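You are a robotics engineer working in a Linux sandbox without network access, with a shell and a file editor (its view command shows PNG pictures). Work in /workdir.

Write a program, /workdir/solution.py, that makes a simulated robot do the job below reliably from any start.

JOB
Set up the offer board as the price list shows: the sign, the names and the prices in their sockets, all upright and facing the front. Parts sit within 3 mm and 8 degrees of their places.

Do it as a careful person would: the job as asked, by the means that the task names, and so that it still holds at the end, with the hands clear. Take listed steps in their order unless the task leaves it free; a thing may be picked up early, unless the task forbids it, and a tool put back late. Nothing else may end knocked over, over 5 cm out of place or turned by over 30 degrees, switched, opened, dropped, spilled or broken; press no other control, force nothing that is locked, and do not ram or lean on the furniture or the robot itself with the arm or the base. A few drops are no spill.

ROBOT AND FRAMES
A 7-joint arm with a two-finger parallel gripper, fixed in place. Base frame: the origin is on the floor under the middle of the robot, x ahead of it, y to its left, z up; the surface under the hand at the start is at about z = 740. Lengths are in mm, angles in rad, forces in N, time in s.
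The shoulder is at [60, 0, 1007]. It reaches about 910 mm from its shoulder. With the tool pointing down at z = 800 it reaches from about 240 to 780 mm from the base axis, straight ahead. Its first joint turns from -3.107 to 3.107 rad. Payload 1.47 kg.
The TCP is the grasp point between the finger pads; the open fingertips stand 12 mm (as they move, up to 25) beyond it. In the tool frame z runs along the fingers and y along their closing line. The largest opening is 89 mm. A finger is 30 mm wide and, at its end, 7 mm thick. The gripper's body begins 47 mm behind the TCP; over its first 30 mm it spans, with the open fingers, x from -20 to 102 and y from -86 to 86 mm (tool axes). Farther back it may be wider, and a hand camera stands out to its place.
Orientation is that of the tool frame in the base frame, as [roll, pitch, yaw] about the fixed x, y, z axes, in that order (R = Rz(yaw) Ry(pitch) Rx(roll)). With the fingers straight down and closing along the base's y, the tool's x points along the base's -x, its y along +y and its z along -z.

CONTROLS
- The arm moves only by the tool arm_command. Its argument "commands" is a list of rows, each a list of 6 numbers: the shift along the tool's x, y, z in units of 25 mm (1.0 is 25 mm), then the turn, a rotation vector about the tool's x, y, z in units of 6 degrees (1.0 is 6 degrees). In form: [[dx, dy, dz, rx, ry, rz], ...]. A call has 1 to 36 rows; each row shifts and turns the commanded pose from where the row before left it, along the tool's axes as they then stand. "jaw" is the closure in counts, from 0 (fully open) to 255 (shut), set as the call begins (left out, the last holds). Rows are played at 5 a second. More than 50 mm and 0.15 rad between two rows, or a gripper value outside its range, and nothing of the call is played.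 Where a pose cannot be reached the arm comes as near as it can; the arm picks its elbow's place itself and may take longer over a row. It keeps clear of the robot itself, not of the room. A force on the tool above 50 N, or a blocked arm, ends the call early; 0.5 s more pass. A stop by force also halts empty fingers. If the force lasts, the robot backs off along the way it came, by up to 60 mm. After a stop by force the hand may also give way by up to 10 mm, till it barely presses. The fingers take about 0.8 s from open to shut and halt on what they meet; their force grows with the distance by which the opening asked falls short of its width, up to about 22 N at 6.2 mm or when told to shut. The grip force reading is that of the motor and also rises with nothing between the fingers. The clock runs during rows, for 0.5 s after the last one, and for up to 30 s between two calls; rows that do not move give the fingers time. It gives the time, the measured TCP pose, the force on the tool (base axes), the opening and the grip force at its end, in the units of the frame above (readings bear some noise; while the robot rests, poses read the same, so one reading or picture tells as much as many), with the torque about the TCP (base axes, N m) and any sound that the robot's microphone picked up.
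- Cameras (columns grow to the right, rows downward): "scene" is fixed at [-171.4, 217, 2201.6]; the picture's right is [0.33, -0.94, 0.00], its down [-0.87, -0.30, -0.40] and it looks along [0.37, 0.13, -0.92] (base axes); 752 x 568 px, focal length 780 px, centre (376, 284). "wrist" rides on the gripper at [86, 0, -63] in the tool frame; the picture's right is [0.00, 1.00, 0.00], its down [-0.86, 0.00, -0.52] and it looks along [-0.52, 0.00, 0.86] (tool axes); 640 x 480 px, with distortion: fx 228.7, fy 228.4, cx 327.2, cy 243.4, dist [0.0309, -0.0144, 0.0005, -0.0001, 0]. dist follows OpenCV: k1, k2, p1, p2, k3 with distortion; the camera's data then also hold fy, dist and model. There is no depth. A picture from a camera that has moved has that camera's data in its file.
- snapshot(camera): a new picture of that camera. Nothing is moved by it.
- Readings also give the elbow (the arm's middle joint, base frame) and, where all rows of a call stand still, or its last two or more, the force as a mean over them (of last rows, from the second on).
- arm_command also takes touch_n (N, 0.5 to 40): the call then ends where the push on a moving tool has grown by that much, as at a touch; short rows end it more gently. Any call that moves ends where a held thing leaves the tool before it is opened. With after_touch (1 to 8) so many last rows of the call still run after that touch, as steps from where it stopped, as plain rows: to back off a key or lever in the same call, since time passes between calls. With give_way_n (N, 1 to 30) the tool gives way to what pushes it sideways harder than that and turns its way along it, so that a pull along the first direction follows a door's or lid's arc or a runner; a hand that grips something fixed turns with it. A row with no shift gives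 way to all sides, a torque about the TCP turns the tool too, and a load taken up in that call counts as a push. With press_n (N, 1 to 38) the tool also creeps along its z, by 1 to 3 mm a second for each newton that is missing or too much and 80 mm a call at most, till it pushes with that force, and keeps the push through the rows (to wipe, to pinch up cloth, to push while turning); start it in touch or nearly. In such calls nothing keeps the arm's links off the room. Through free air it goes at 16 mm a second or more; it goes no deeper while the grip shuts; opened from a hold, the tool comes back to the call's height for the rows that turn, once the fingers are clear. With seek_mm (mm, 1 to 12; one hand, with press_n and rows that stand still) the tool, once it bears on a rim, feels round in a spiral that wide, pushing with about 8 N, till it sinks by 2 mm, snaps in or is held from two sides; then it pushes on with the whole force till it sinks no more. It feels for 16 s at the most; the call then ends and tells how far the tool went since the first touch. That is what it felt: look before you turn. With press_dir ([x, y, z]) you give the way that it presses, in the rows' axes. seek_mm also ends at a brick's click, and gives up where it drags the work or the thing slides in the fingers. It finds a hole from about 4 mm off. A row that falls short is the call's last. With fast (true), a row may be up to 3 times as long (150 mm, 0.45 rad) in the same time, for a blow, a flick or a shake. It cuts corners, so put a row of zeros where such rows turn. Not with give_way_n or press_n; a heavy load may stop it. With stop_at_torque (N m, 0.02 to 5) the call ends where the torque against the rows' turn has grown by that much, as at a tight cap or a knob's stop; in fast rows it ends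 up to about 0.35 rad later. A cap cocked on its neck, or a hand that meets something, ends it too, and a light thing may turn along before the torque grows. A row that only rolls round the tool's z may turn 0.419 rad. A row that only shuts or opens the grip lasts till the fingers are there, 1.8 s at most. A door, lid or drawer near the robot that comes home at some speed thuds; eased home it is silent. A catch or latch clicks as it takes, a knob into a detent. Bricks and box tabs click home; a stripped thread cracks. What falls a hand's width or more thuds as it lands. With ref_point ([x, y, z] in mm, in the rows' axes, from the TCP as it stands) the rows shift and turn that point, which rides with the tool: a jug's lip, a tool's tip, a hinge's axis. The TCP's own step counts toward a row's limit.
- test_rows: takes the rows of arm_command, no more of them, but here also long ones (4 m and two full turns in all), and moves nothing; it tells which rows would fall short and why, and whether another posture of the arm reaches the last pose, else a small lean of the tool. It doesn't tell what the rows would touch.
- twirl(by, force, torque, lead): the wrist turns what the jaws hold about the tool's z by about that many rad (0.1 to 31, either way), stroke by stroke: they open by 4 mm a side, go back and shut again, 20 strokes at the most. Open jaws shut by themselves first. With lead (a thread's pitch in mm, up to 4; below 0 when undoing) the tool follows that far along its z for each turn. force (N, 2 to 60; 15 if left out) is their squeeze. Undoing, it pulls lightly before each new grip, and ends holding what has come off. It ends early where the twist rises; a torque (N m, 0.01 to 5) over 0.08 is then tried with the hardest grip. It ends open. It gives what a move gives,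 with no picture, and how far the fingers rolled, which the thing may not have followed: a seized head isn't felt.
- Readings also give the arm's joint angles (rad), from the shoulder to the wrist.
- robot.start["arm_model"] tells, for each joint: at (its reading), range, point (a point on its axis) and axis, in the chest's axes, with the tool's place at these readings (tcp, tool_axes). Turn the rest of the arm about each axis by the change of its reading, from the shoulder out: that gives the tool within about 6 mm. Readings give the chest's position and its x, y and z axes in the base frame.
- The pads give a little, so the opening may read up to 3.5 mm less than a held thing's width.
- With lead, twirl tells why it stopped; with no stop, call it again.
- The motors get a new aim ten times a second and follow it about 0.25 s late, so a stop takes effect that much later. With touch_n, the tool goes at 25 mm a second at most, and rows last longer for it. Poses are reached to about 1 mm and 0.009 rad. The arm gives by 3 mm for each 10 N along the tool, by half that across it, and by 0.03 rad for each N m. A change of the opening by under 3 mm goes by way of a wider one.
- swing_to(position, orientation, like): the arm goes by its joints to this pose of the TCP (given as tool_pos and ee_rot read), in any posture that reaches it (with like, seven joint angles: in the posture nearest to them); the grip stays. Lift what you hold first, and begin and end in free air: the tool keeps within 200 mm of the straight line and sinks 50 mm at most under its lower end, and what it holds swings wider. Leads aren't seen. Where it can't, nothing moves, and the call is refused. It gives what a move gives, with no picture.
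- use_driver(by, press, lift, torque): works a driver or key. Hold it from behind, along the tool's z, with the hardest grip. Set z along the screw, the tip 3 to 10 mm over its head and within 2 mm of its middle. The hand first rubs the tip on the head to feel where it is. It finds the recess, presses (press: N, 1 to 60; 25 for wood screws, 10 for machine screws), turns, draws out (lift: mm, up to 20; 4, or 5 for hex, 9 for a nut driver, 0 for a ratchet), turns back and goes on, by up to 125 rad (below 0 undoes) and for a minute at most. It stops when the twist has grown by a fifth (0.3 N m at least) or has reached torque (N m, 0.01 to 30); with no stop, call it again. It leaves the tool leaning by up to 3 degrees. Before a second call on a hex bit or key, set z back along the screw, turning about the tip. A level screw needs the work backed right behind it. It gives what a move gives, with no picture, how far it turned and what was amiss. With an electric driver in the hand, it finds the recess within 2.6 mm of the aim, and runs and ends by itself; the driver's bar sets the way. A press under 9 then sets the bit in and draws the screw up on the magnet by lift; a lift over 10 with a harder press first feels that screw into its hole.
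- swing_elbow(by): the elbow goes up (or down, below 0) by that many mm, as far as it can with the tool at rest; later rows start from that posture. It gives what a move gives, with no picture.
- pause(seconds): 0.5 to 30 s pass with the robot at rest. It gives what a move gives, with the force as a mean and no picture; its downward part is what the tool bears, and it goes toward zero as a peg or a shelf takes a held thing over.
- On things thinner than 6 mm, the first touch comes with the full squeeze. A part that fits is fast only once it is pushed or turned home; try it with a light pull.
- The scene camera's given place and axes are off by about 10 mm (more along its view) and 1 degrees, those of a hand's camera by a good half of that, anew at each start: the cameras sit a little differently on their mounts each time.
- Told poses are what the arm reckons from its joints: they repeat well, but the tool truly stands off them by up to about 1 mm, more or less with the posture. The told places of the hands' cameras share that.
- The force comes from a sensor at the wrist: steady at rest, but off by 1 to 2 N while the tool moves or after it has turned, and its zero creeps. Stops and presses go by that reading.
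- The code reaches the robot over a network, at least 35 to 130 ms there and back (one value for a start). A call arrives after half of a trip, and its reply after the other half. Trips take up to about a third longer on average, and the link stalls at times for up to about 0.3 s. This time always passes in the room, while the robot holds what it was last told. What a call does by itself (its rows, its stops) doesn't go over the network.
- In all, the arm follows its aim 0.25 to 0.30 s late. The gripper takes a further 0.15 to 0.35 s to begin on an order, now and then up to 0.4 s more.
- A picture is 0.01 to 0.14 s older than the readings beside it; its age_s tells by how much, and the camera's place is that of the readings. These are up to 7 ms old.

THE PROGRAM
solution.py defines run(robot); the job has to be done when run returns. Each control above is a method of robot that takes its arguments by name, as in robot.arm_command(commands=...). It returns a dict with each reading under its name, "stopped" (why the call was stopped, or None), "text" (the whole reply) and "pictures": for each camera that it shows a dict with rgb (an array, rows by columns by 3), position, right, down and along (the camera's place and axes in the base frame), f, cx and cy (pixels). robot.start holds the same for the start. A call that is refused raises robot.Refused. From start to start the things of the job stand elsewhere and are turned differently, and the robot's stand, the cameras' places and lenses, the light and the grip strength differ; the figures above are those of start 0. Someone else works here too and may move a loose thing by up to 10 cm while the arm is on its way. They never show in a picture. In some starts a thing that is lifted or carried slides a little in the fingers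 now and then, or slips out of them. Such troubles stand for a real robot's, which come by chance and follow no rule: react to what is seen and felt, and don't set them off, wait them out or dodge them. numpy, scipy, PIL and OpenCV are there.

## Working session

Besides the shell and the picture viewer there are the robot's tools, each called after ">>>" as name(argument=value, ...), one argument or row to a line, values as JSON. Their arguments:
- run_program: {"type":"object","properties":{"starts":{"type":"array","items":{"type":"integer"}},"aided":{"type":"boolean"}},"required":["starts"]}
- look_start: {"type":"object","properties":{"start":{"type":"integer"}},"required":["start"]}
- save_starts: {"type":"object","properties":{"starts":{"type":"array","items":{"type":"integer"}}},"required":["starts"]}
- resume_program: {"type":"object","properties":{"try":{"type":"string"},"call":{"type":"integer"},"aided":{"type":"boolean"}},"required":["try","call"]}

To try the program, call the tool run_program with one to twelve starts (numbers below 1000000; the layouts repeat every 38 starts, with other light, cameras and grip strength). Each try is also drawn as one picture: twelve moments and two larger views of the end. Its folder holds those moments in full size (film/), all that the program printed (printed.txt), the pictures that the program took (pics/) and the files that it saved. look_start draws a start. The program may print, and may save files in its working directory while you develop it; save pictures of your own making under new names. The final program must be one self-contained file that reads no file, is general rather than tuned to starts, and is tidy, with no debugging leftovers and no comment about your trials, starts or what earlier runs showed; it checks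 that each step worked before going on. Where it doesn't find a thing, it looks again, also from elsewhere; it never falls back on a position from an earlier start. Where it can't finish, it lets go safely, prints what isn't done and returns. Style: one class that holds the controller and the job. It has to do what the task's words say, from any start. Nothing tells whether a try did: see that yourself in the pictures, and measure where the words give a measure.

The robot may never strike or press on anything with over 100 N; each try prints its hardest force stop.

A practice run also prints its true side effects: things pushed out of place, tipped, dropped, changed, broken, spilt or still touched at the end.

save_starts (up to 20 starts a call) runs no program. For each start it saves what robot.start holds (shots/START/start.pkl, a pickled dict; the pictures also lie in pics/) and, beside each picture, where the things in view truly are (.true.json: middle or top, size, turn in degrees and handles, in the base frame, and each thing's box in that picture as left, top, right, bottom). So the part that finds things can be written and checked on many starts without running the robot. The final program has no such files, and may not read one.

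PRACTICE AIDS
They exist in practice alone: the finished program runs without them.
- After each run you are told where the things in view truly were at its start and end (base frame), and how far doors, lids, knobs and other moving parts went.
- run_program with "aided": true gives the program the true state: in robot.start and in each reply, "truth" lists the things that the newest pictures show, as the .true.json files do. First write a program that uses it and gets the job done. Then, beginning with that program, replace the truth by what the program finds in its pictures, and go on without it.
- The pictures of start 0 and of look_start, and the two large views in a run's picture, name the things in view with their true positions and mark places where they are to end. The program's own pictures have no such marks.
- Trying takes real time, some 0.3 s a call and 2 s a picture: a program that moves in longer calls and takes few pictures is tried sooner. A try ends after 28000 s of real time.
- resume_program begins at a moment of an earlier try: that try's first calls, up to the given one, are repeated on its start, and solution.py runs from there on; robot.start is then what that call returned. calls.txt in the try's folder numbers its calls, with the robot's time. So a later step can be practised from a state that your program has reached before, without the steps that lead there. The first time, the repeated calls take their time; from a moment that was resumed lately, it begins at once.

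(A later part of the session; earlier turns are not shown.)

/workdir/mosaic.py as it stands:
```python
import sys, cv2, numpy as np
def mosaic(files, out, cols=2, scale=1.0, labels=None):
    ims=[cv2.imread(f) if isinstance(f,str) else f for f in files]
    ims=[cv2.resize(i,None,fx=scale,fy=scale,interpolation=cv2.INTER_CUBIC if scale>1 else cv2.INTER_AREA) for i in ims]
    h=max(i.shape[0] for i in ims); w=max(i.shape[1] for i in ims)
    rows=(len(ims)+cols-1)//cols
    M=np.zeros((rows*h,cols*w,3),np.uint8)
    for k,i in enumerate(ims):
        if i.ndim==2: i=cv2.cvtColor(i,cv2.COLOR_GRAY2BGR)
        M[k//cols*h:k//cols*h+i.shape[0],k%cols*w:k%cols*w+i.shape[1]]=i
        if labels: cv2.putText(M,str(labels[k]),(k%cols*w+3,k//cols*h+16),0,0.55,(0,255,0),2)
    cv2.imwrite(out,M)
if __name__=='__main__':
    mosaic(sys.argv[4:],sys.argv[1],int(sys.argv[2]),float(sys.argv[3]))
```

View /workdir/tmp/m0.png

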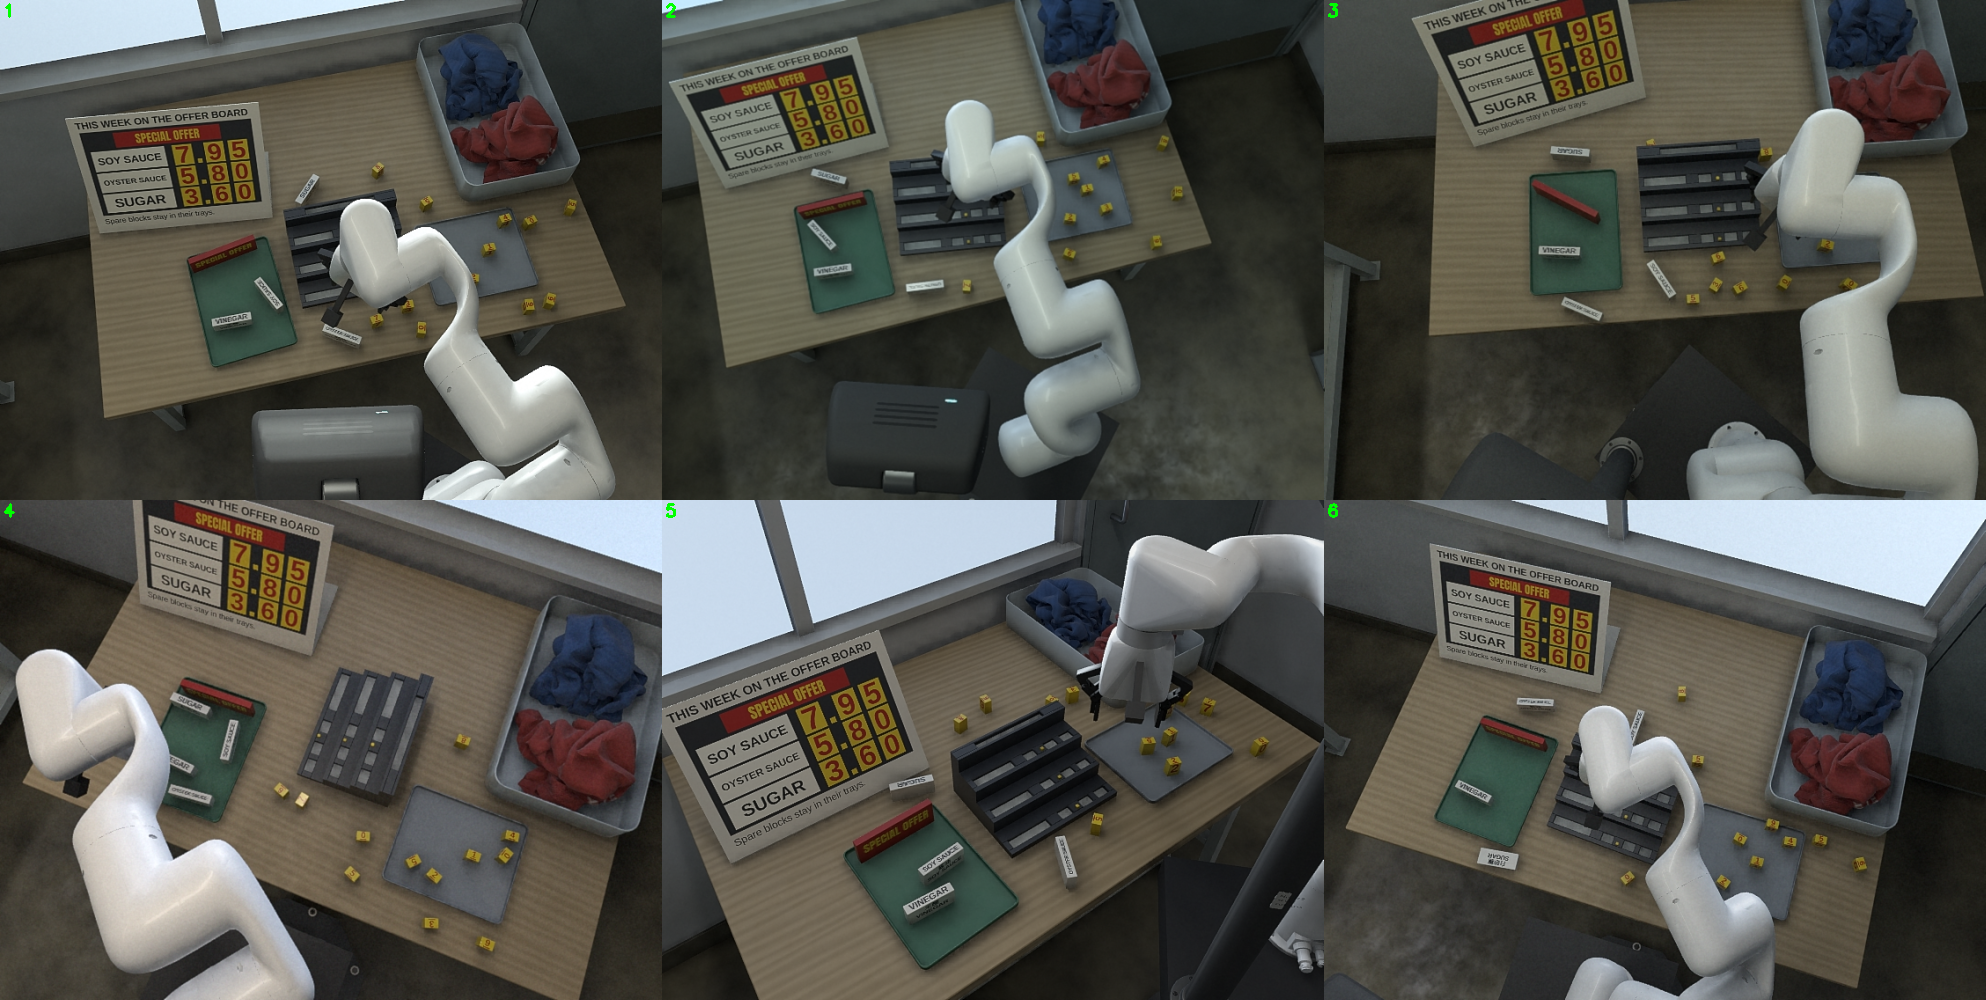

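View /workdir/tmp/m6.png

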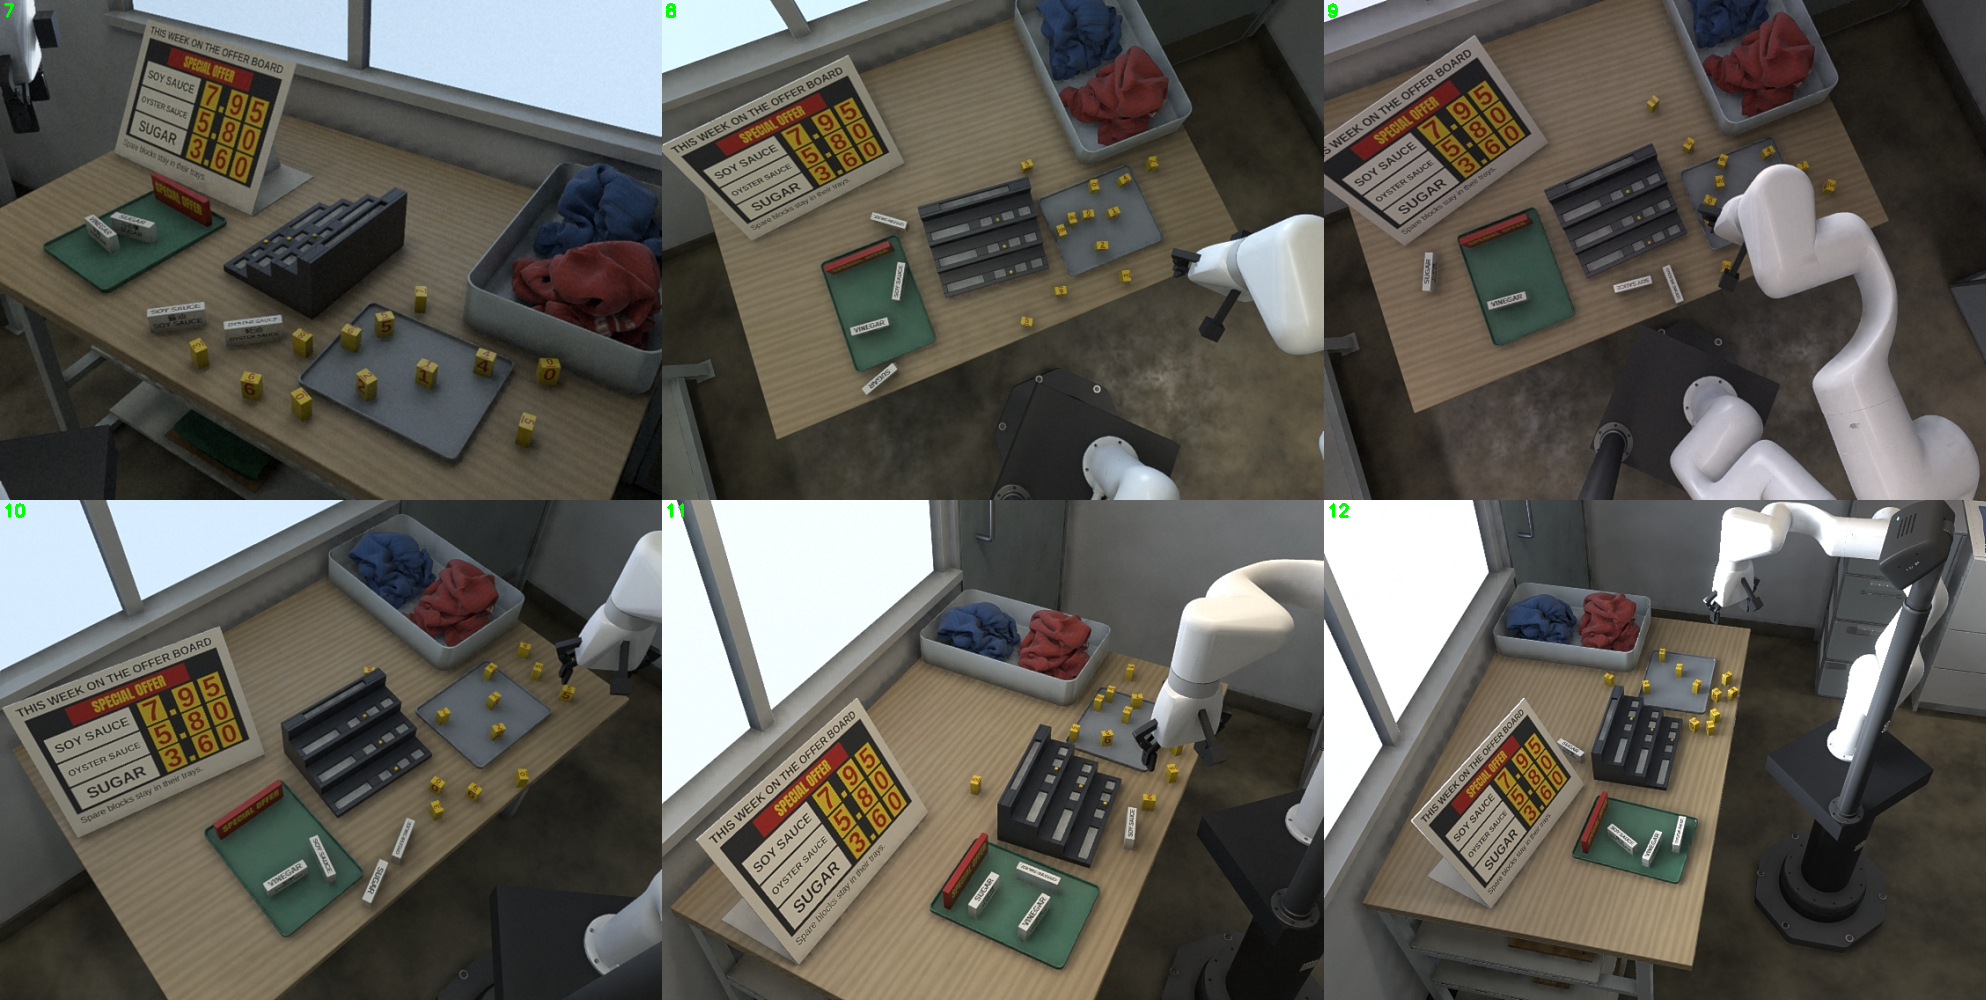

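View /workdir/tmp/m12.png

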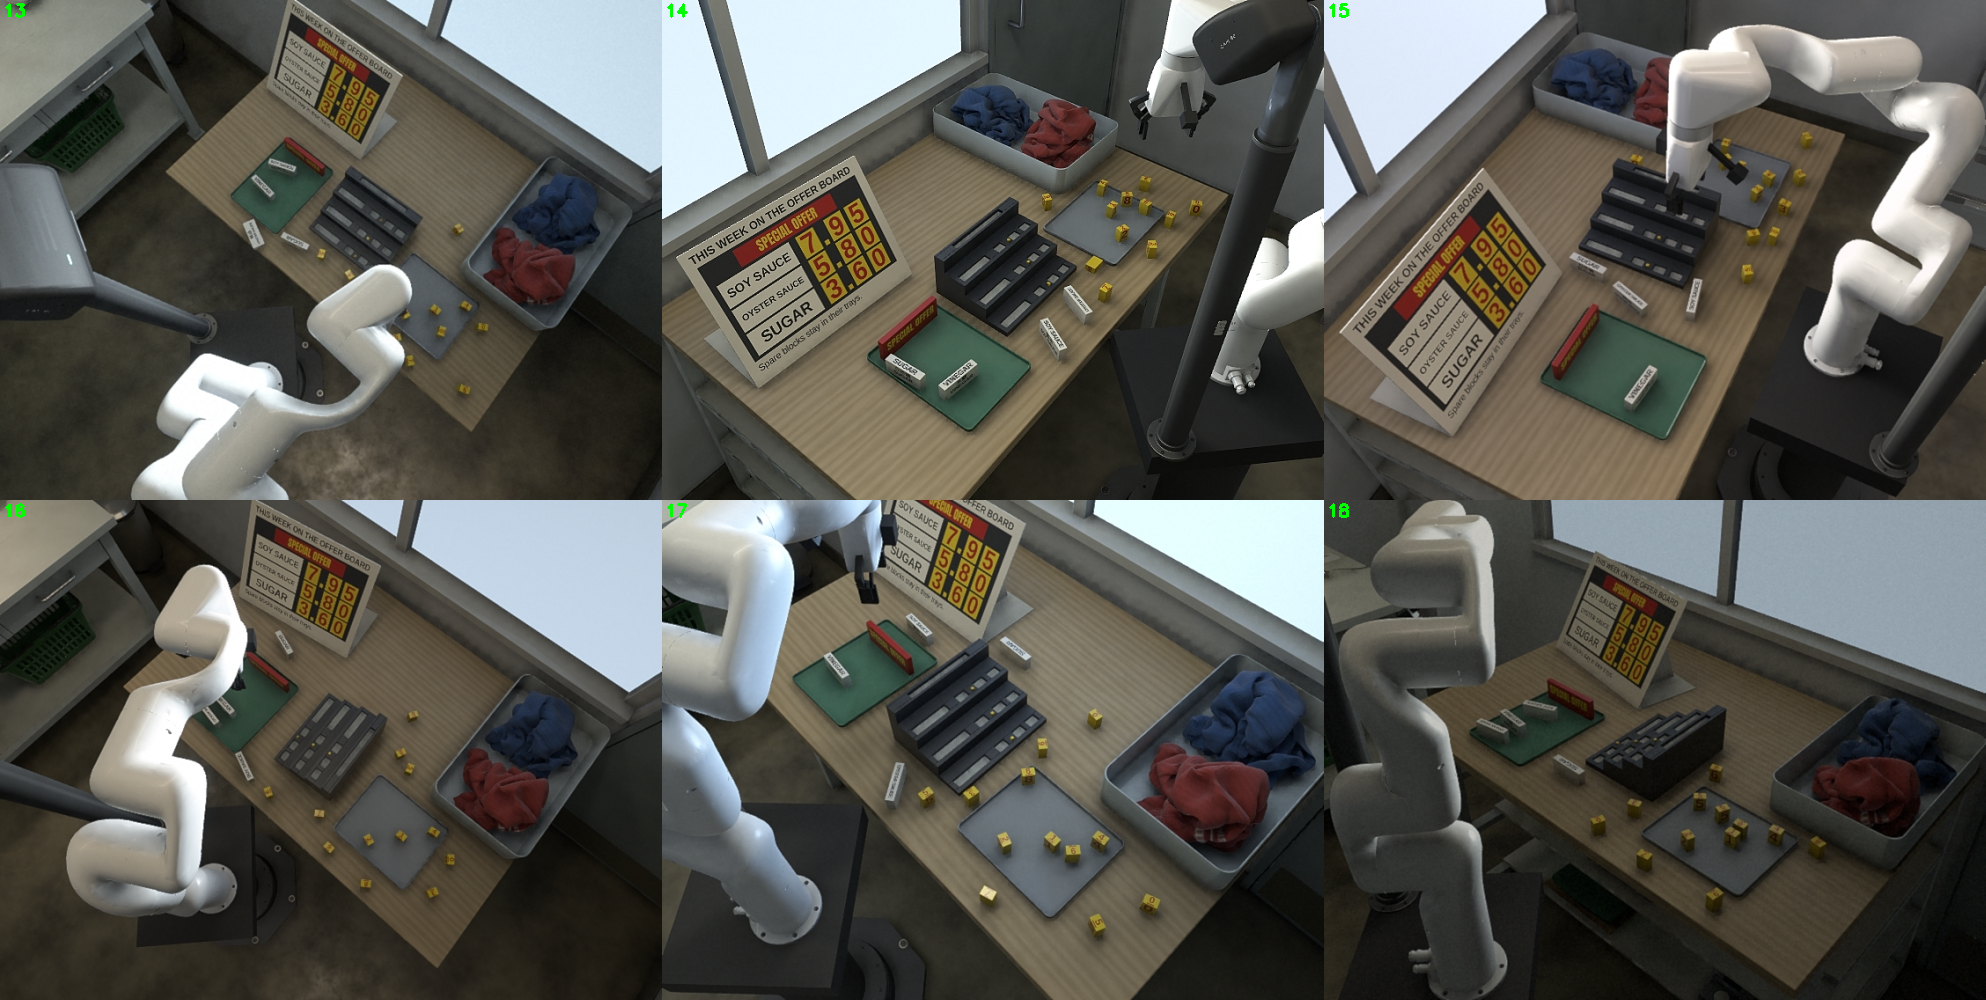

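View /workdir/tmp/m18.png

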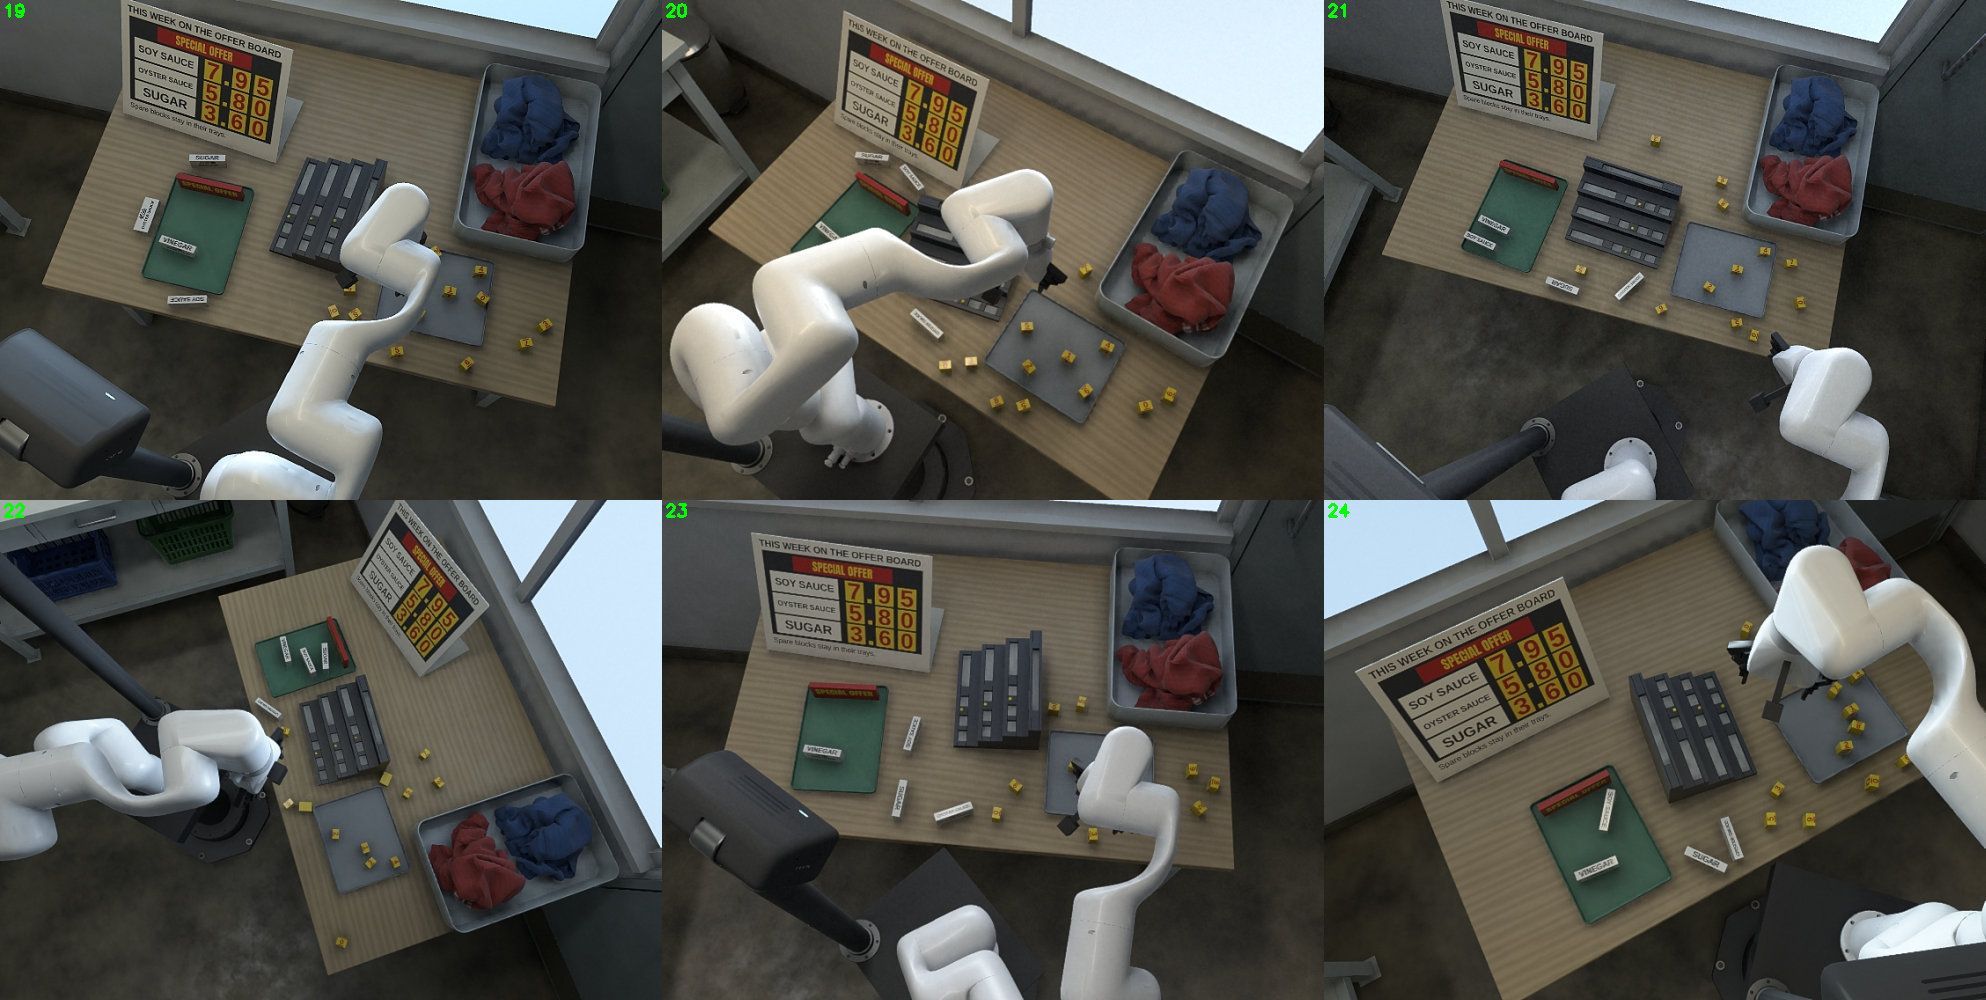

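View /workdir/tmp/m24.png

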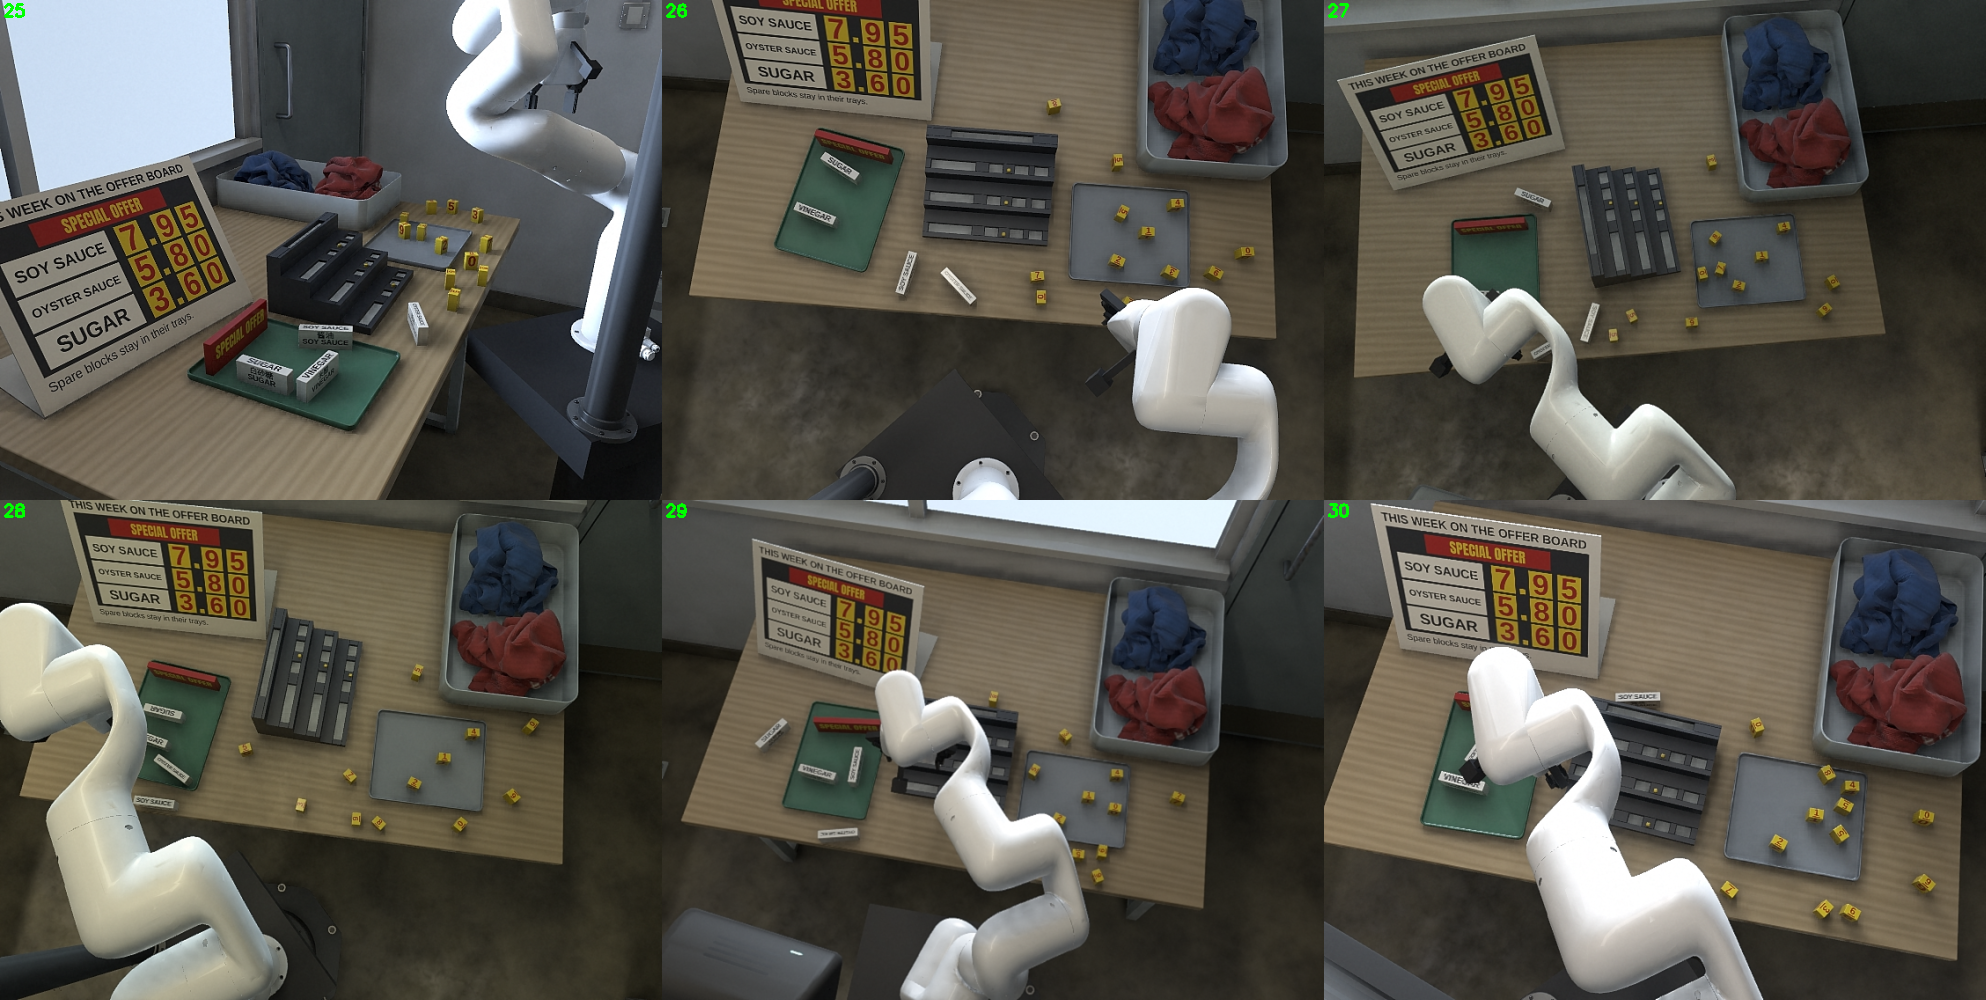

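View /workdir/tmp/m30.png

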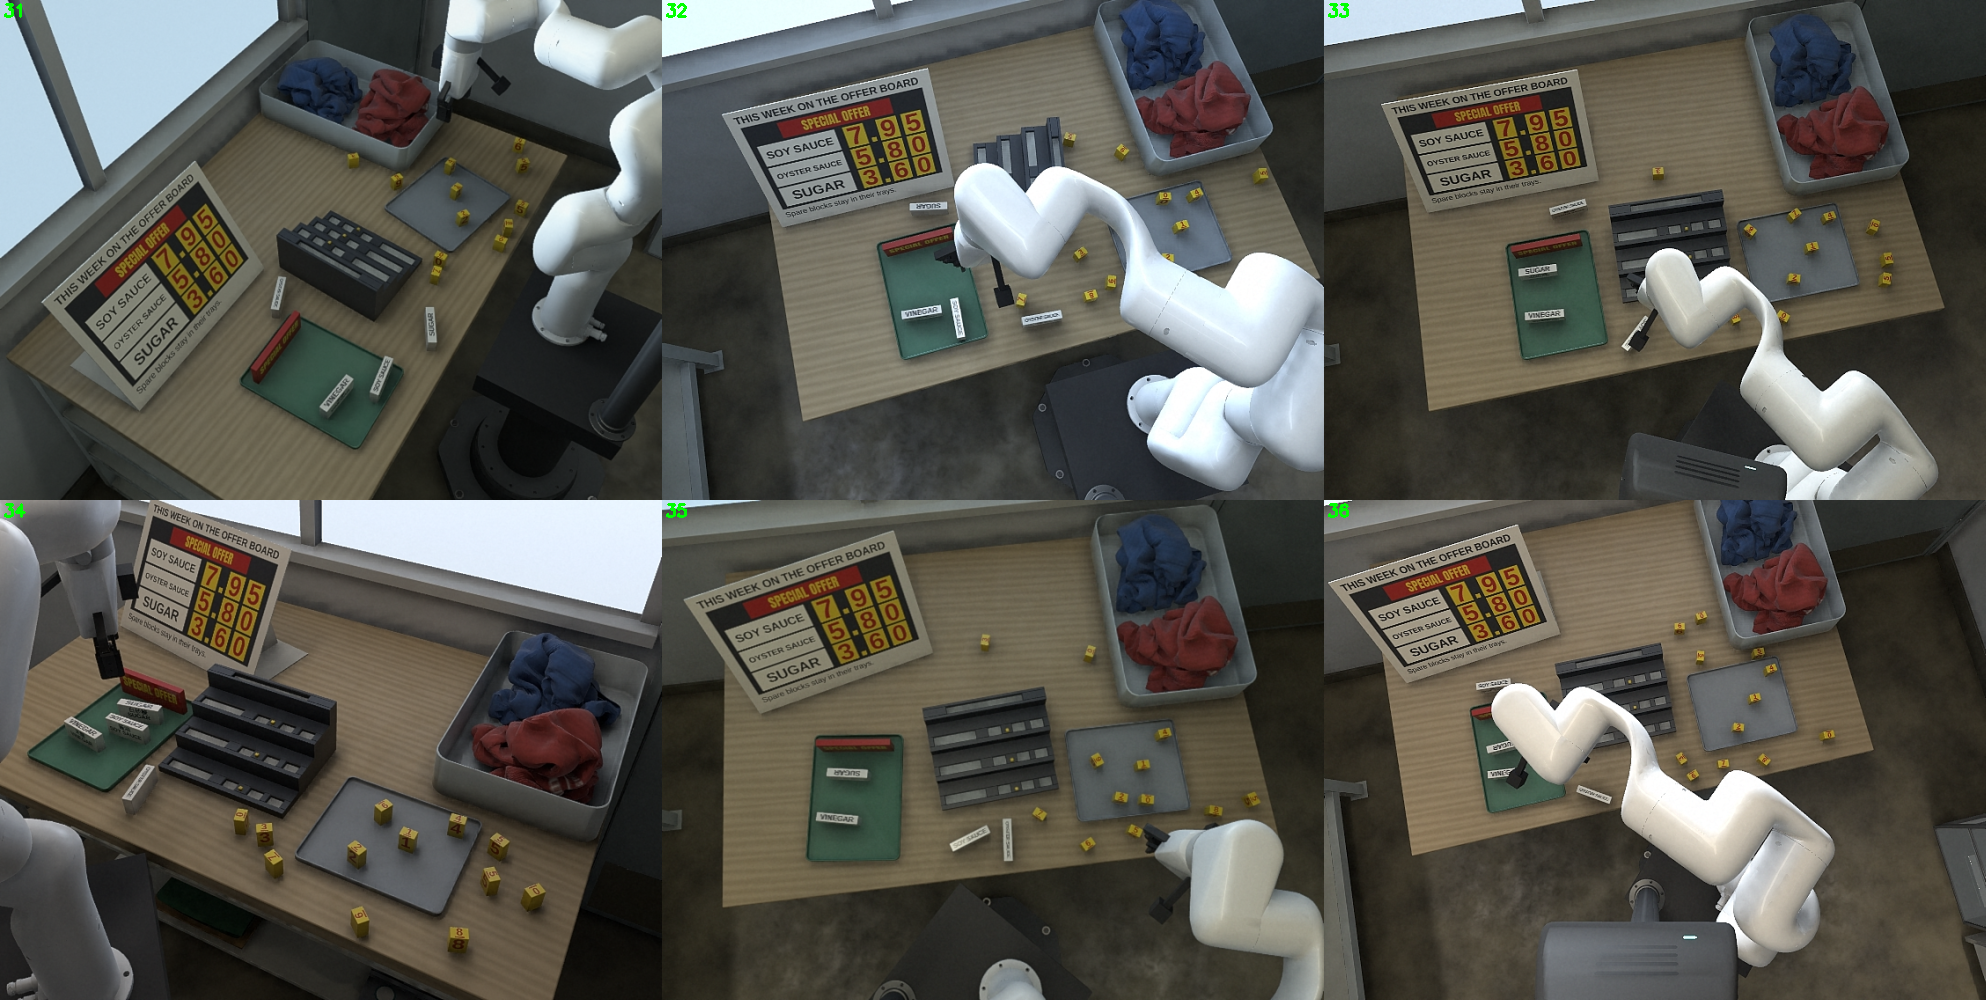

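```bash
cd /workdir; cat > truths.py <<'E'
import json, pickle, numpy as np
def truth(s):
    out=[]
    for c in ('scene','wrist'):
        for t in json.load(open(f'shots/{s}/pics/000_{c}.true.json'))['things']:
            if not any(o['name']==t['name'] and o['centre']==t['centre'] for o in out): out.append(t)
    return out
def start(s): return pickle.load(open(f'shots/{s}/start.pkl','rb'))
E
python3 -c "
from truths import *
from collections import Counter
names=Counter()
for s in range(38):
    T=truth(s); d=start(s)
    b=[t for t in T if t['name']=='offer board'][0]
    r=[np.hypot(*t['centre'][:2]) for t in T]
    print(s,len(T),'board',b['centre'],b['yaw'],'r',round(min(r)),round(max(r)),'tool',d['tool_pos'],d['ee_rot'],'sh',d['chest position'],d['arm_model']['point'][0])
    for t in T:
        names[(t['name'],tuple(t['size']))]+=1
        if t['tilt']!=0 or set(t)-{'name','centre','size','yaw','tilt','foot_top_z','box'}: print('      ',{k:v for k,v in t.items() if k!='box'})
for k,v in names.items(): print(k,v)
"
```

```text
0 16 board [414.0, 400.0, 798.0] -45.0 r 366 831 tool [445.7, 237.3, 1037.7] [-3.142, 0.0, 3.141] sh [0.0, -0.1, 1007.0] [60.0, 0.0, 0.0]
1 15 board [415.0, 473.0, 798.0] -45.0 r 422 844 tool [237.8, 341.9, 1098.5] [-3.142, 0.0, -3.14] sh [0.2, -0.0, 1007.0] [60.0, 0.0, 0.0]
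2 15 board [403.0, 467.0, 798.0] -54.0 r 419 835 tool [362.7, 368.2, 1114.0] [-3.142, 0.0, 3.141] sh [-0.0, -0.1, 1007.1] [60.0, 0.0, 0.0]
3 16 board [414.0, 400.0, 798.0] -45.0 r 359 763 tool [396.6, 238.5, 1043.9] [3.142, 0.0, 3.141] sh [0.0, 0.0, 1007.1] [60.0, 0.0, 0.0]
4 16 board [585.0, 8.0, 798.0] -179.0 r 309 673 tool [330.5, 343.1, 1027.0] [3.142, 0.0, 3.141] sh [-0.0, 0.0, 1007.1] [60.0, 0.0, 0.0]
5 16 board [272.0, 470.0, 798.0] -45.0 r 398 798 tool [222.8, 326.5, 1023.9] [3.141, 0.0, -3.141] sh [0.1, 0.0, 1007.0] [60.0, 0.0, 0.0]
6 15 board [458.0, 109.0, 798.0] -93.0 r 303 772 tool [407.0, 80.1, 1096.0] [3.141, 0.0, 3.142] sh [0.0, -0.1, 1006.8] [60.0, 0.0, 0.0]
       {'name': 'sugar name block', 'centre': [260.0, 322.0, 749.0], 'size': [88.0, 18.0, 36.0], 'yaw': 97.0, 'tilt': 90, 'foot_top_z': [740.0, 758.0]}
7 16 board [503.0, 528.0, 798.0] -140.0 r 424 797 tool [116.6, 459.3, 1100.0] [3.14, 0.0, 3.142] sh [0.1, 0.1, 1007.2] [60.0, 0.0, 0.0]
8 16 board [418.0, 457.0, 798.0] -51.0 r 407 787 tool [437.8, 56.6, 1104.1] [-3.141, 0.0, 3.14] sh [0.1, 0.1, 1006.9] [60.0, 0.0, 0.0]
9 16 board [375.0, 364.0, 798.0] -42.0 r 333 778 tool [375.7, 113.9, 1061.4] [3.137, 0.002, 3.138] sh [0.1, 0.2, 1007.1] [60.0, 0.0, 0.0]
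10 16 board [437.0, 506.0, 798.0] -49.0 r 429 826 tool [450.3, 98.9, 1039.3] [3.141, 0.0, -3.142] sh [0.0, -0.1, 1007.0] [60.0, 0.0, 0.0]
11 16 board [271.0, 502.0, 798.0] -40.0 r 365 769 tool [51.2, 413.2, 1084.3] [-3.142, 0.0, 3.141] sh [-0.0, -0.1, 1007.0] [60.0, 0.0, 0.0]
12 16 board [378.0, 506.0, 798.0] -45.0 r 428 823 tool [383.6, 214.9, 1097.9] [3.14, 0.002, 3.141] sh [0.1, -0.1, 1006.9] [60.0, 0.0, 0.0]
13 16 board [389.0, 434.0, 798.0] -43.0 r 374 788 tool [342.4, 121.0, 1120.4] [-3.142, 0.002, 3.142] sh [-0.1, 0.1, 1007.2] [60.0, 0.0, 0.0]
       {'name': 'oyster sauce name block', 'centre': [57.0, 442.0, 749.0], 'size': [88.0, 18.0, 36.0], 'yaw': 110.0, 'tilt': 90, 'foot_top_z': [740.0, 758.0]}
14 16 board [334.0, 420.0, 798.0] -46.0 r 335 674 tool [377.8, 101.6, 1099.7] [3.142, 0.001, -3.141] sh [-0.1, -0.1, 1007.1] [60.0, 0.0, 0.0]
       {'name': 'number zero block', 'centre': [359.0, 214.0, 749.0], 'size': [26.0, 18.0, 36.0], 'yaw': -135.0, 'tilt': 90, 'foot_top_z': [740.0, 758.0]}
15 16 board [533.0, -100.0, 798.0] -180.0 r 301 727 tool [408.0, 4.1, 1053.4] [-3.142, -0.002, -3.141] sh [-0.1, 0.1, 1007.0] [60.0, 0.0, 0.0]
16 16 board [396.0, 373.0, 798.0] -132.0 r 325 783 tool [199.6, 464.5, 1081.0] [-3.141, 0.0, 3.14] sh [0.0, -0.0, 1007.0] [60.0, 0.0, 0.0]
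17 16 board [369.0, 402.0, 798.0] 47.0 r 339 770 tool [206.2, 485.2, 1076.6] [-3.141, 0.0, 3.142] sh [-0.0, 0.1, 1006.9] [60.0, 0.0, 0.0]
18 16 board [399.0, 574.0, 798.0] -134.0 r 420 810 tool [24.8, 471.4, 1072.2] [3.14, -0.002, -3.14] sh [-0.0, -0.0, 1007.1] [60.0, 0.0, 0.0]
19 16 board [471.0, 515.0, 798.0] -141.0 r 451 843 tool [431.3, 241.4, 1094.1] [3.142, 0.0, -3.141] sh [-0.1, 0.0, 1007.0] [60.0, 0.0, 0.0]
       {'name': 'oyster sauce name block', 'centre': [100.0, 740.0, 749.0], 'size': [88.0, 18.0, 36.0], 'yaw': 45.0, 'tilt': 90, 'foot_top_z': [740.0, 758.0]}
20 16 board [481.0, 39.0, 798.0] -77.0 r 270 728 tool [440.1, -143.4, 1024.6] [3.142, 0.0, -3.14] sh [0.1, 0.0, 1007.0] [60.0, 0.0, 0.0]
21 16 board [348.0, 547.0, 798.0] -49.0 r 420 884 tool [438.9, 20.6, 1019.5] [-3.14, -0.002, 3.138] sh [0.1, 0.2, 1006.9] [60.0, 0.0, 0.0]
22 16 board [436.0, 359.0, 798.0] -49.0 r 389 828 tool [376.5, 109.3, 1101.0] [3.142, 0.0, 3.14] sh [-0.0, 0.1, 1007.1] [60.0, 0.0, 0.0]
       {'name': 'number five block', 'centre': [610.0, 300.0, 749.0], 'size': [26.0, 18.0, 36.0], 'yaw': -179.0, 'tilt': 90, 'foot_top_z': [740.0, 758.0]}
       {'name': 'number zero block', 'centre': [440.0, 123.0, 749.0], 'size': [26.0, 18.0, 36.0], 'yaw': -65.0, 'tilt': 90, 'foot_top_z': [740.0, 758.0]}
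23 16 board [492.0, 421.0, 798.0] -132.0 r 344 729 tool [392.3, 9.9, 1060.7] [3.141, 0.0, -3.141] sh [-0.1, 0.0, 1007.0] [60.0, 0.0, 0.0]
24 16 board [381.0, 457.0, 798.0] 36.0 r 312 780 tool [360.6, 334.6, 1119.2] [-3.142, 0.0, 3.142] sh [-0.1, 0.1, 1007.0] [60.0, 0.0, 0.0]
25 16 board [366.0, 371.0, 798.0] -43.0 r 315 740 tool [380.7, -67.8, 1081.2] [-3.14, 0.0, -3.14] sh [-0.1, 0.0, 1006.9] [60.0, 0.0, 0.0]
26 16 board [450.0, 445.0, 798.0] -45.0 r 432 851 tool [396.5, 54.6, 1052.8] [3.141, 0.0, 3.14] sh [0.0, 0.0, 1007.0] [60.0, 0.0, 0.0]
27 16 board [472.0, 481.0, 798.0] 51.0 r 421 841 tool [97.4, 460.5, 1080.3] [3.14, 0.0, 3.14] sh [0.1, -0.1, 1007.1] [60.0, 0.0, 0.0]
28 16 board [517.0, 417.0, 798.0] 43.0 r 388 847 tool [161.7, 447.3, 1110.7] [-3.138, 0.0, 3.14] sh [0.1, -0.1, 1007.0] [60.0, 0.0, 0.0]
29 16 board [525.0, 90.0, 798.0] -90.0 r 340 741 tool [409.6, 140.5, 1022.4] [-3.141, 0.0, 3.141] sh [-0.2, -0.2, 1007.0] [60.0, 0.0, 0.0]
30 16 board [283.0, 426.0, 798.0] -49.0 r 334 714 tool [141.6, 470.7, 1015.3] [-3.141, 0.0, -3.142] sh [-0.0, 0.1, 1006.9] [60.0, 0.0, 0.0]
31 16 board [527.0, 105.0, 798.0] -4.0 r 282 713 tool [443.9, -174.4, 1052.8] [3.142, 0.0, -3.14] sh [-0.1, 0.0, 1006.9] [60.0, 0.0, 0.0]
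32 16 board [613.0, 150.0, 798.0] 169.0 r 328 720 tool [382.8, 277.9, 1075.7] [3.142, 0.0, 3.141] sh [-0.1, -0.0, 1006.9] [60.0, 0.0, 0.0]
33 16 board [345.0, 469.0, 798.0] -47.0 r 395 792 tool [177.9, 378.6, 1013.2] [-3.142, 0.0, -3.141] sh [0.0, -0.1, 1007.0] [60.0, 0.0, 0.0]
34 16 board [373.0, 383.0, 798.0] -45.0 r 372 708 tool [179.4, 313.0, 1064.1] [3.142, 0.0, -3.142] sh [-0.0, 0.1, 1007.2] [60.0, 0.0, 0.0]
35 16 board [422.0, 335.0, 798.0] -41.0 r 351 812 tool [414.8, -61.0, 1017.8] [3.14, 0.0, 3.14] sh [0.0, -0.1, 1006.9] [60.0, 0.0, 0.0]
36 16 board [270.0, 490.0, 798.0] -46.0 r 313 797 tool [86.2, 494.7, 1045.0] [-3.141, 0.0, 3.141] sh [-0.0, 0.1, 1006.8] [60.0, 0.0, 0.0]
37 16 board [471.0, 427.0, 798.0] -44.0 r 431 843 tool [349.7, 385.8, 1015.1] [-3.141, 0.0, 3.141] sh [0.1, -0.0, 1007.0] [60.0, 0.0, 0.0]
('offer board', (260.0, 202.0, 116.0)) 38
('offer sign', (160.0, 14.0, 56.0)) 38
('soy sauce name block', (88.0, 18.0, 36.0)) 38
('number seven block', (26.0, 18.0, 36.0)) 38
('number nine block', (26.0, 18.0, 36.0)) 38
('number five block', (26.0, 18.0, 36.0)) 76
('oyster sauce name block', (88.0, 18.0, 36.0)) 38
('number eight block', (26.0, 18.0, 36.0)) 38
('number zero block', (26.0, 18.0, 36.0)) 76
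('sugar name block', (88.0, 18.0, 36.0)) 38
('number three block', (26.0, 18.0, 36.0)) 38
('number six block', (26.0, 18.0, 36.0)) 38
('number two block', (26.0, 18.0, 36.0)) 21
('number one block', (26.0, 18.0, 36.0)) 16
('vinegar name block', (88.0, 18.0, 36.0)) 17
('number tray', (250.0, 210.0, 12.0)) 3
('name tray', (200.0, 280.0, 12.0)) 16
```

>>> look_start(
  start=22,
)

```text
time: 0.0
tool_pos: [376.5, 109.3, 1101.0]
ee_rot: [3.142, 0.0, 3.14]
ft_force: [0.0, 0.0, 0.0]
torque: [0.0, 0.0, 0.0]
grip_width: 88.8
finger_force: 0.0
joint angles: [1.197, -0.623, -0.595, 2.094, -0.332, 1.583, -2.45]
elbow: [38.1, -136.9, 1270.0]
chest position: [-0.0, 0.1, 1007.1]
chest axes: [[1.0, 0.0, 0.0], [0.0, 1.0, 0.0], [0.0, 0.0, 1.0]]
pictures: runs/003_start22/pics/000_scene.png, runs/003_start22/pics/000_wrist.png
```

```bash
cd /workdir; python3 -c "
from truths import *
from mosaic import *
ims=[];lab=[]
for s in (6,13,14,19,22):
  for c in ('scene','wrist'):
    im=cv2.imread(f'shots/{s}/pics/000_{c}.png')
    for t in json.load(open(f'shots/{s}/pics/000_{c}.true.json'))['things']:
        if t['tilt']:
            b=t['box']; cx=(b[0]+b[2])//2; cy=(b[1]+b[3])//2
            ims.append(cv2.getRectSubPix(im,(70,70),(cx,cy))); lab.append(f'{s} {t[\"name\"]}')
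mosaic(ims,'tmp/a.png',4,5,lab)
for s in range(38):
    d=start(s); w=d['pictures']['wrist']
    print(s, np.round(w['position']-np.array(d['tool_pos']),1), w['along'], w['f'], w['cx'], w['cy'], w['dist'], w['rgb'].shape, d['pictures']['scene']['f'],d['pictures']['scene']['rgb'].shape, list(d['pictures']))
"
```

```text
Traceback (most recent call last):
  File "<string>", line 10, in <module>
    b=t['box']; cx=(b[0]+b[2])//2; cy=(b[1]+b[3])//2
      ~^^^^^^^
KeyError: 'box'
```

View /workdir/tmp/a.png

```text
The path /workdir/tmp/a.png does not exist. Please provide a valid path.
```

```bash
cd /workdir; python3 -c "
from truths import *
from mosaic import *
ims=[];lab=[]
for s in (6,13,14,19,22):
  for c in ('scene','wrist'):
    im=cv2.imread(f'shots/{s}/pics/000_{c}.png')
    for t in json.load(open(f'shots/{s}/pics/000_{c}.true.json'))['things']:
        if t['tilt'] and 'box' in t:
            b=t['box']; cx=(b[0]+b[2])//2; cy=(b[1]+b[3])//2
            ims.append(cv2.getRectSubPix(im,(70,70),(cx,cy))); lab.append(f'{s} {t[\"name\"]}')
mosaic(ims,'tmp/a.png',4,5,lab)
for s in range(0,38,2):
    d=start(s); w=d['pictures']['wrist']
    print(s, np.round(w['position']-np.array(d['tool_pos']),1), w['along'], w['f'], w['cx'], w['cy'], w['dist'], w['rgb'].shape, d['pictures']['scene']['f'],d['pictures']['scene']['rgb'].shape, list(d['pictures']))
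"
```

```text
0 [-86.9  -0.3  63.2] [ 0.5165 -0.001  -0.8563] 228.7 327.2 243.4 [ 0.0309 -0.0144  0.0005 -0.0001  0.    ] (480, 640, 3) 780.3 (568, 752, 3) ['scene', 'wrist']
2 [-87.4   0.6  62.9] [ 0.5166  0.0012 -0.8562] 228.7 327.2 243.4 [ 0.0309 -0.0144  0.0005 -0.0001  0.    ] (480, 640, 3) 750.9 (568, 752, 3) ['scene', 'wrist']
4 [-85.9  -0.6  63.4] [ 0.5164 -0.0014 -0.8564] 228.7 327.2 243.4 [ 0.0309 -0.0144  0.0005 -0.0001  0.    ] (480, 640, 3) 654.4 (568, 752, 3) ['scene', 'wrist']
6 [-86.9  -0.6  63.5] [ 5.175e-01  2.000e-04 -8.557e-01] 228.7 327.2 243.4 [ 0.0309 -0.0144  0.0005 -0.0001  0.    ] (480, 640, 3) 780.3 (568, 752, 3) ['scene', 'wrist']
8 [-85.5  -0.1  63.3] [ 5.167e-01 -7.000e-04 -8.561e-01] 228.7 327.2 243.4 [ 0.0309 -0.0144  0.0005 -0.0001  0.    ] (480, 640, 3) 553.1 (568, 752, 3) ['scene', 'wrist']
10 [-86.7   0.6  63.2] [ 5.173e-01 -3.000e-04 -8.558e-01] 228.7 327.2 243.4 [ 0.0309 -0.0144  0.0005 -0.0001  0.    ] (480, 640, 3) 663.7 (568, 752, 3) ['scene', 'wrist']
12 [-86.1  -1.1  63.3] [ 0.5172  0.0024 -0.8559] 228.7 327.2 243.4 [ 0.0309 -0.0144  0.0005 -0.0001  0.    ] (480, 640, 3) 780.3 (568, 752, 3) ['scene', 'wrist']
14 [-86.5  -1.1  63.4] [ 5.152e-01  6.000e-04 -8.571e-01] 228.7 327.2 243.4 [ 0.0309 -0.0144  0.0005 -0.0001  0.    ] (480, 640, 3) 780.3 (568, 752, 3) ['scene', 'wrist']
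16 [-85.8  -0.5  63.6] [ 5.163e-01 -6.000e-04 -8.565e-01] 228.7 327.2 243.4 [ 0.0309 -0.0144  0.0005 -0.0001  0.    ] (480, 640, 3) 482.5 (568, 752, 3) ['scene', 'wrist']
18 [-85.5   0.2  63.5] [ 0.5146  0.0024 -0.8574] 228.7 327.2 243.4 [ 0.0309 -0.0144  0.0005 -0.0001  0.    ] (480, 640, 3) 780.3 (568, 752, 3) ['scene', 'wrist']
20 [-86.3   0.6  63.7] [ 5.178e-01  3.000e-04 -8.555e-01] 228.7 327.2 243.4 [ 0.0309 -0.0144  0.0005 -0.0001  0.    ] (480, 640, 3) 614.5 (568, 752, 3) ['scene', 'wrist']
22 [-85.4   0.5  60.5] [ 0.5174 -0.0009 -0.8558] 228.7 327.2 243.4 [ 0.0309 -0.0144  0.0005 -0.0001  0.    ] (480, 640, 3) 472.0 (568, 752, 3) ['scene', 'wrist']
24 [-86.7   0.4  63.3] [ 5.178e-01 -6.000e-04 -8.555e-01] 228.7 327.2 243.4 [ 0.0309 -0.0144  0.0005 -0.0001  0.    ] (480, 640, 3) 654.0 (568, 752, 3) ['scene', 'wrist']
26 [-86.3   0.9  63.3] [ 5.177e-01 -3.000e-04 -8.556e-01] 228.7 327.2 243.4 [ 0.0309 -0.0144  0.0005 -0.0001  0.    ] (480, 640, 3) 670.8 (568, 752, 3) ['scene', 'wrist']
28 [-85.5  -0.4  63.3] [ 0.5155 -0.001  -0.8569] 228.7 327.2 243.4 [ 0.0309 -0.0144  0.0005 -0.0001  0.    ] (480, 640, 3) 624.6 (568, 752, 3) ['scene', 'wrist']
30 [-85.5  -0.1  63.2] [ 0.5176  0.0009 -0.8556] 228.7 327.2 243.4 [ 0.0309 -0.0144  0.0005 -0.0001  0.    ] (480, 640, 3) 741.3 (568, 752, 3) ['scene', 'wrist']
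32 [-86.9   0.4  63.3] [ 5.182e-01  5.000e-04 -8.552e-01] 228.7 327.2 243.4 [ 0.0309 -0.0144  0.0005 -0.0001  0.    ] (480, 640, 3) 611.1 (568, 752, 3) ['scene', 'wrist']
34 [-85.9  -0.7  63.4] [ 5.169e-01 -3.000e-04 -8.561e-01] 228.7 327.2 243.4 [ 0.0309 -0.0144  0.0005 -0.0001  0.    ] (480, 640, 3) 780.3 (568, 752, 3) ['scene', 'wrist']
36 [-85.7  -0.5  63.4] [ 5.171e-01 -6.000e-04 -8.560e-01] 228.7 327.2 243.4 [ 0.0309 -0.0144  0.0005 -0.0001  0.    ] (480, 640, 3) 552.0 (568, 752, 3) ['scene', 'wrist']
```

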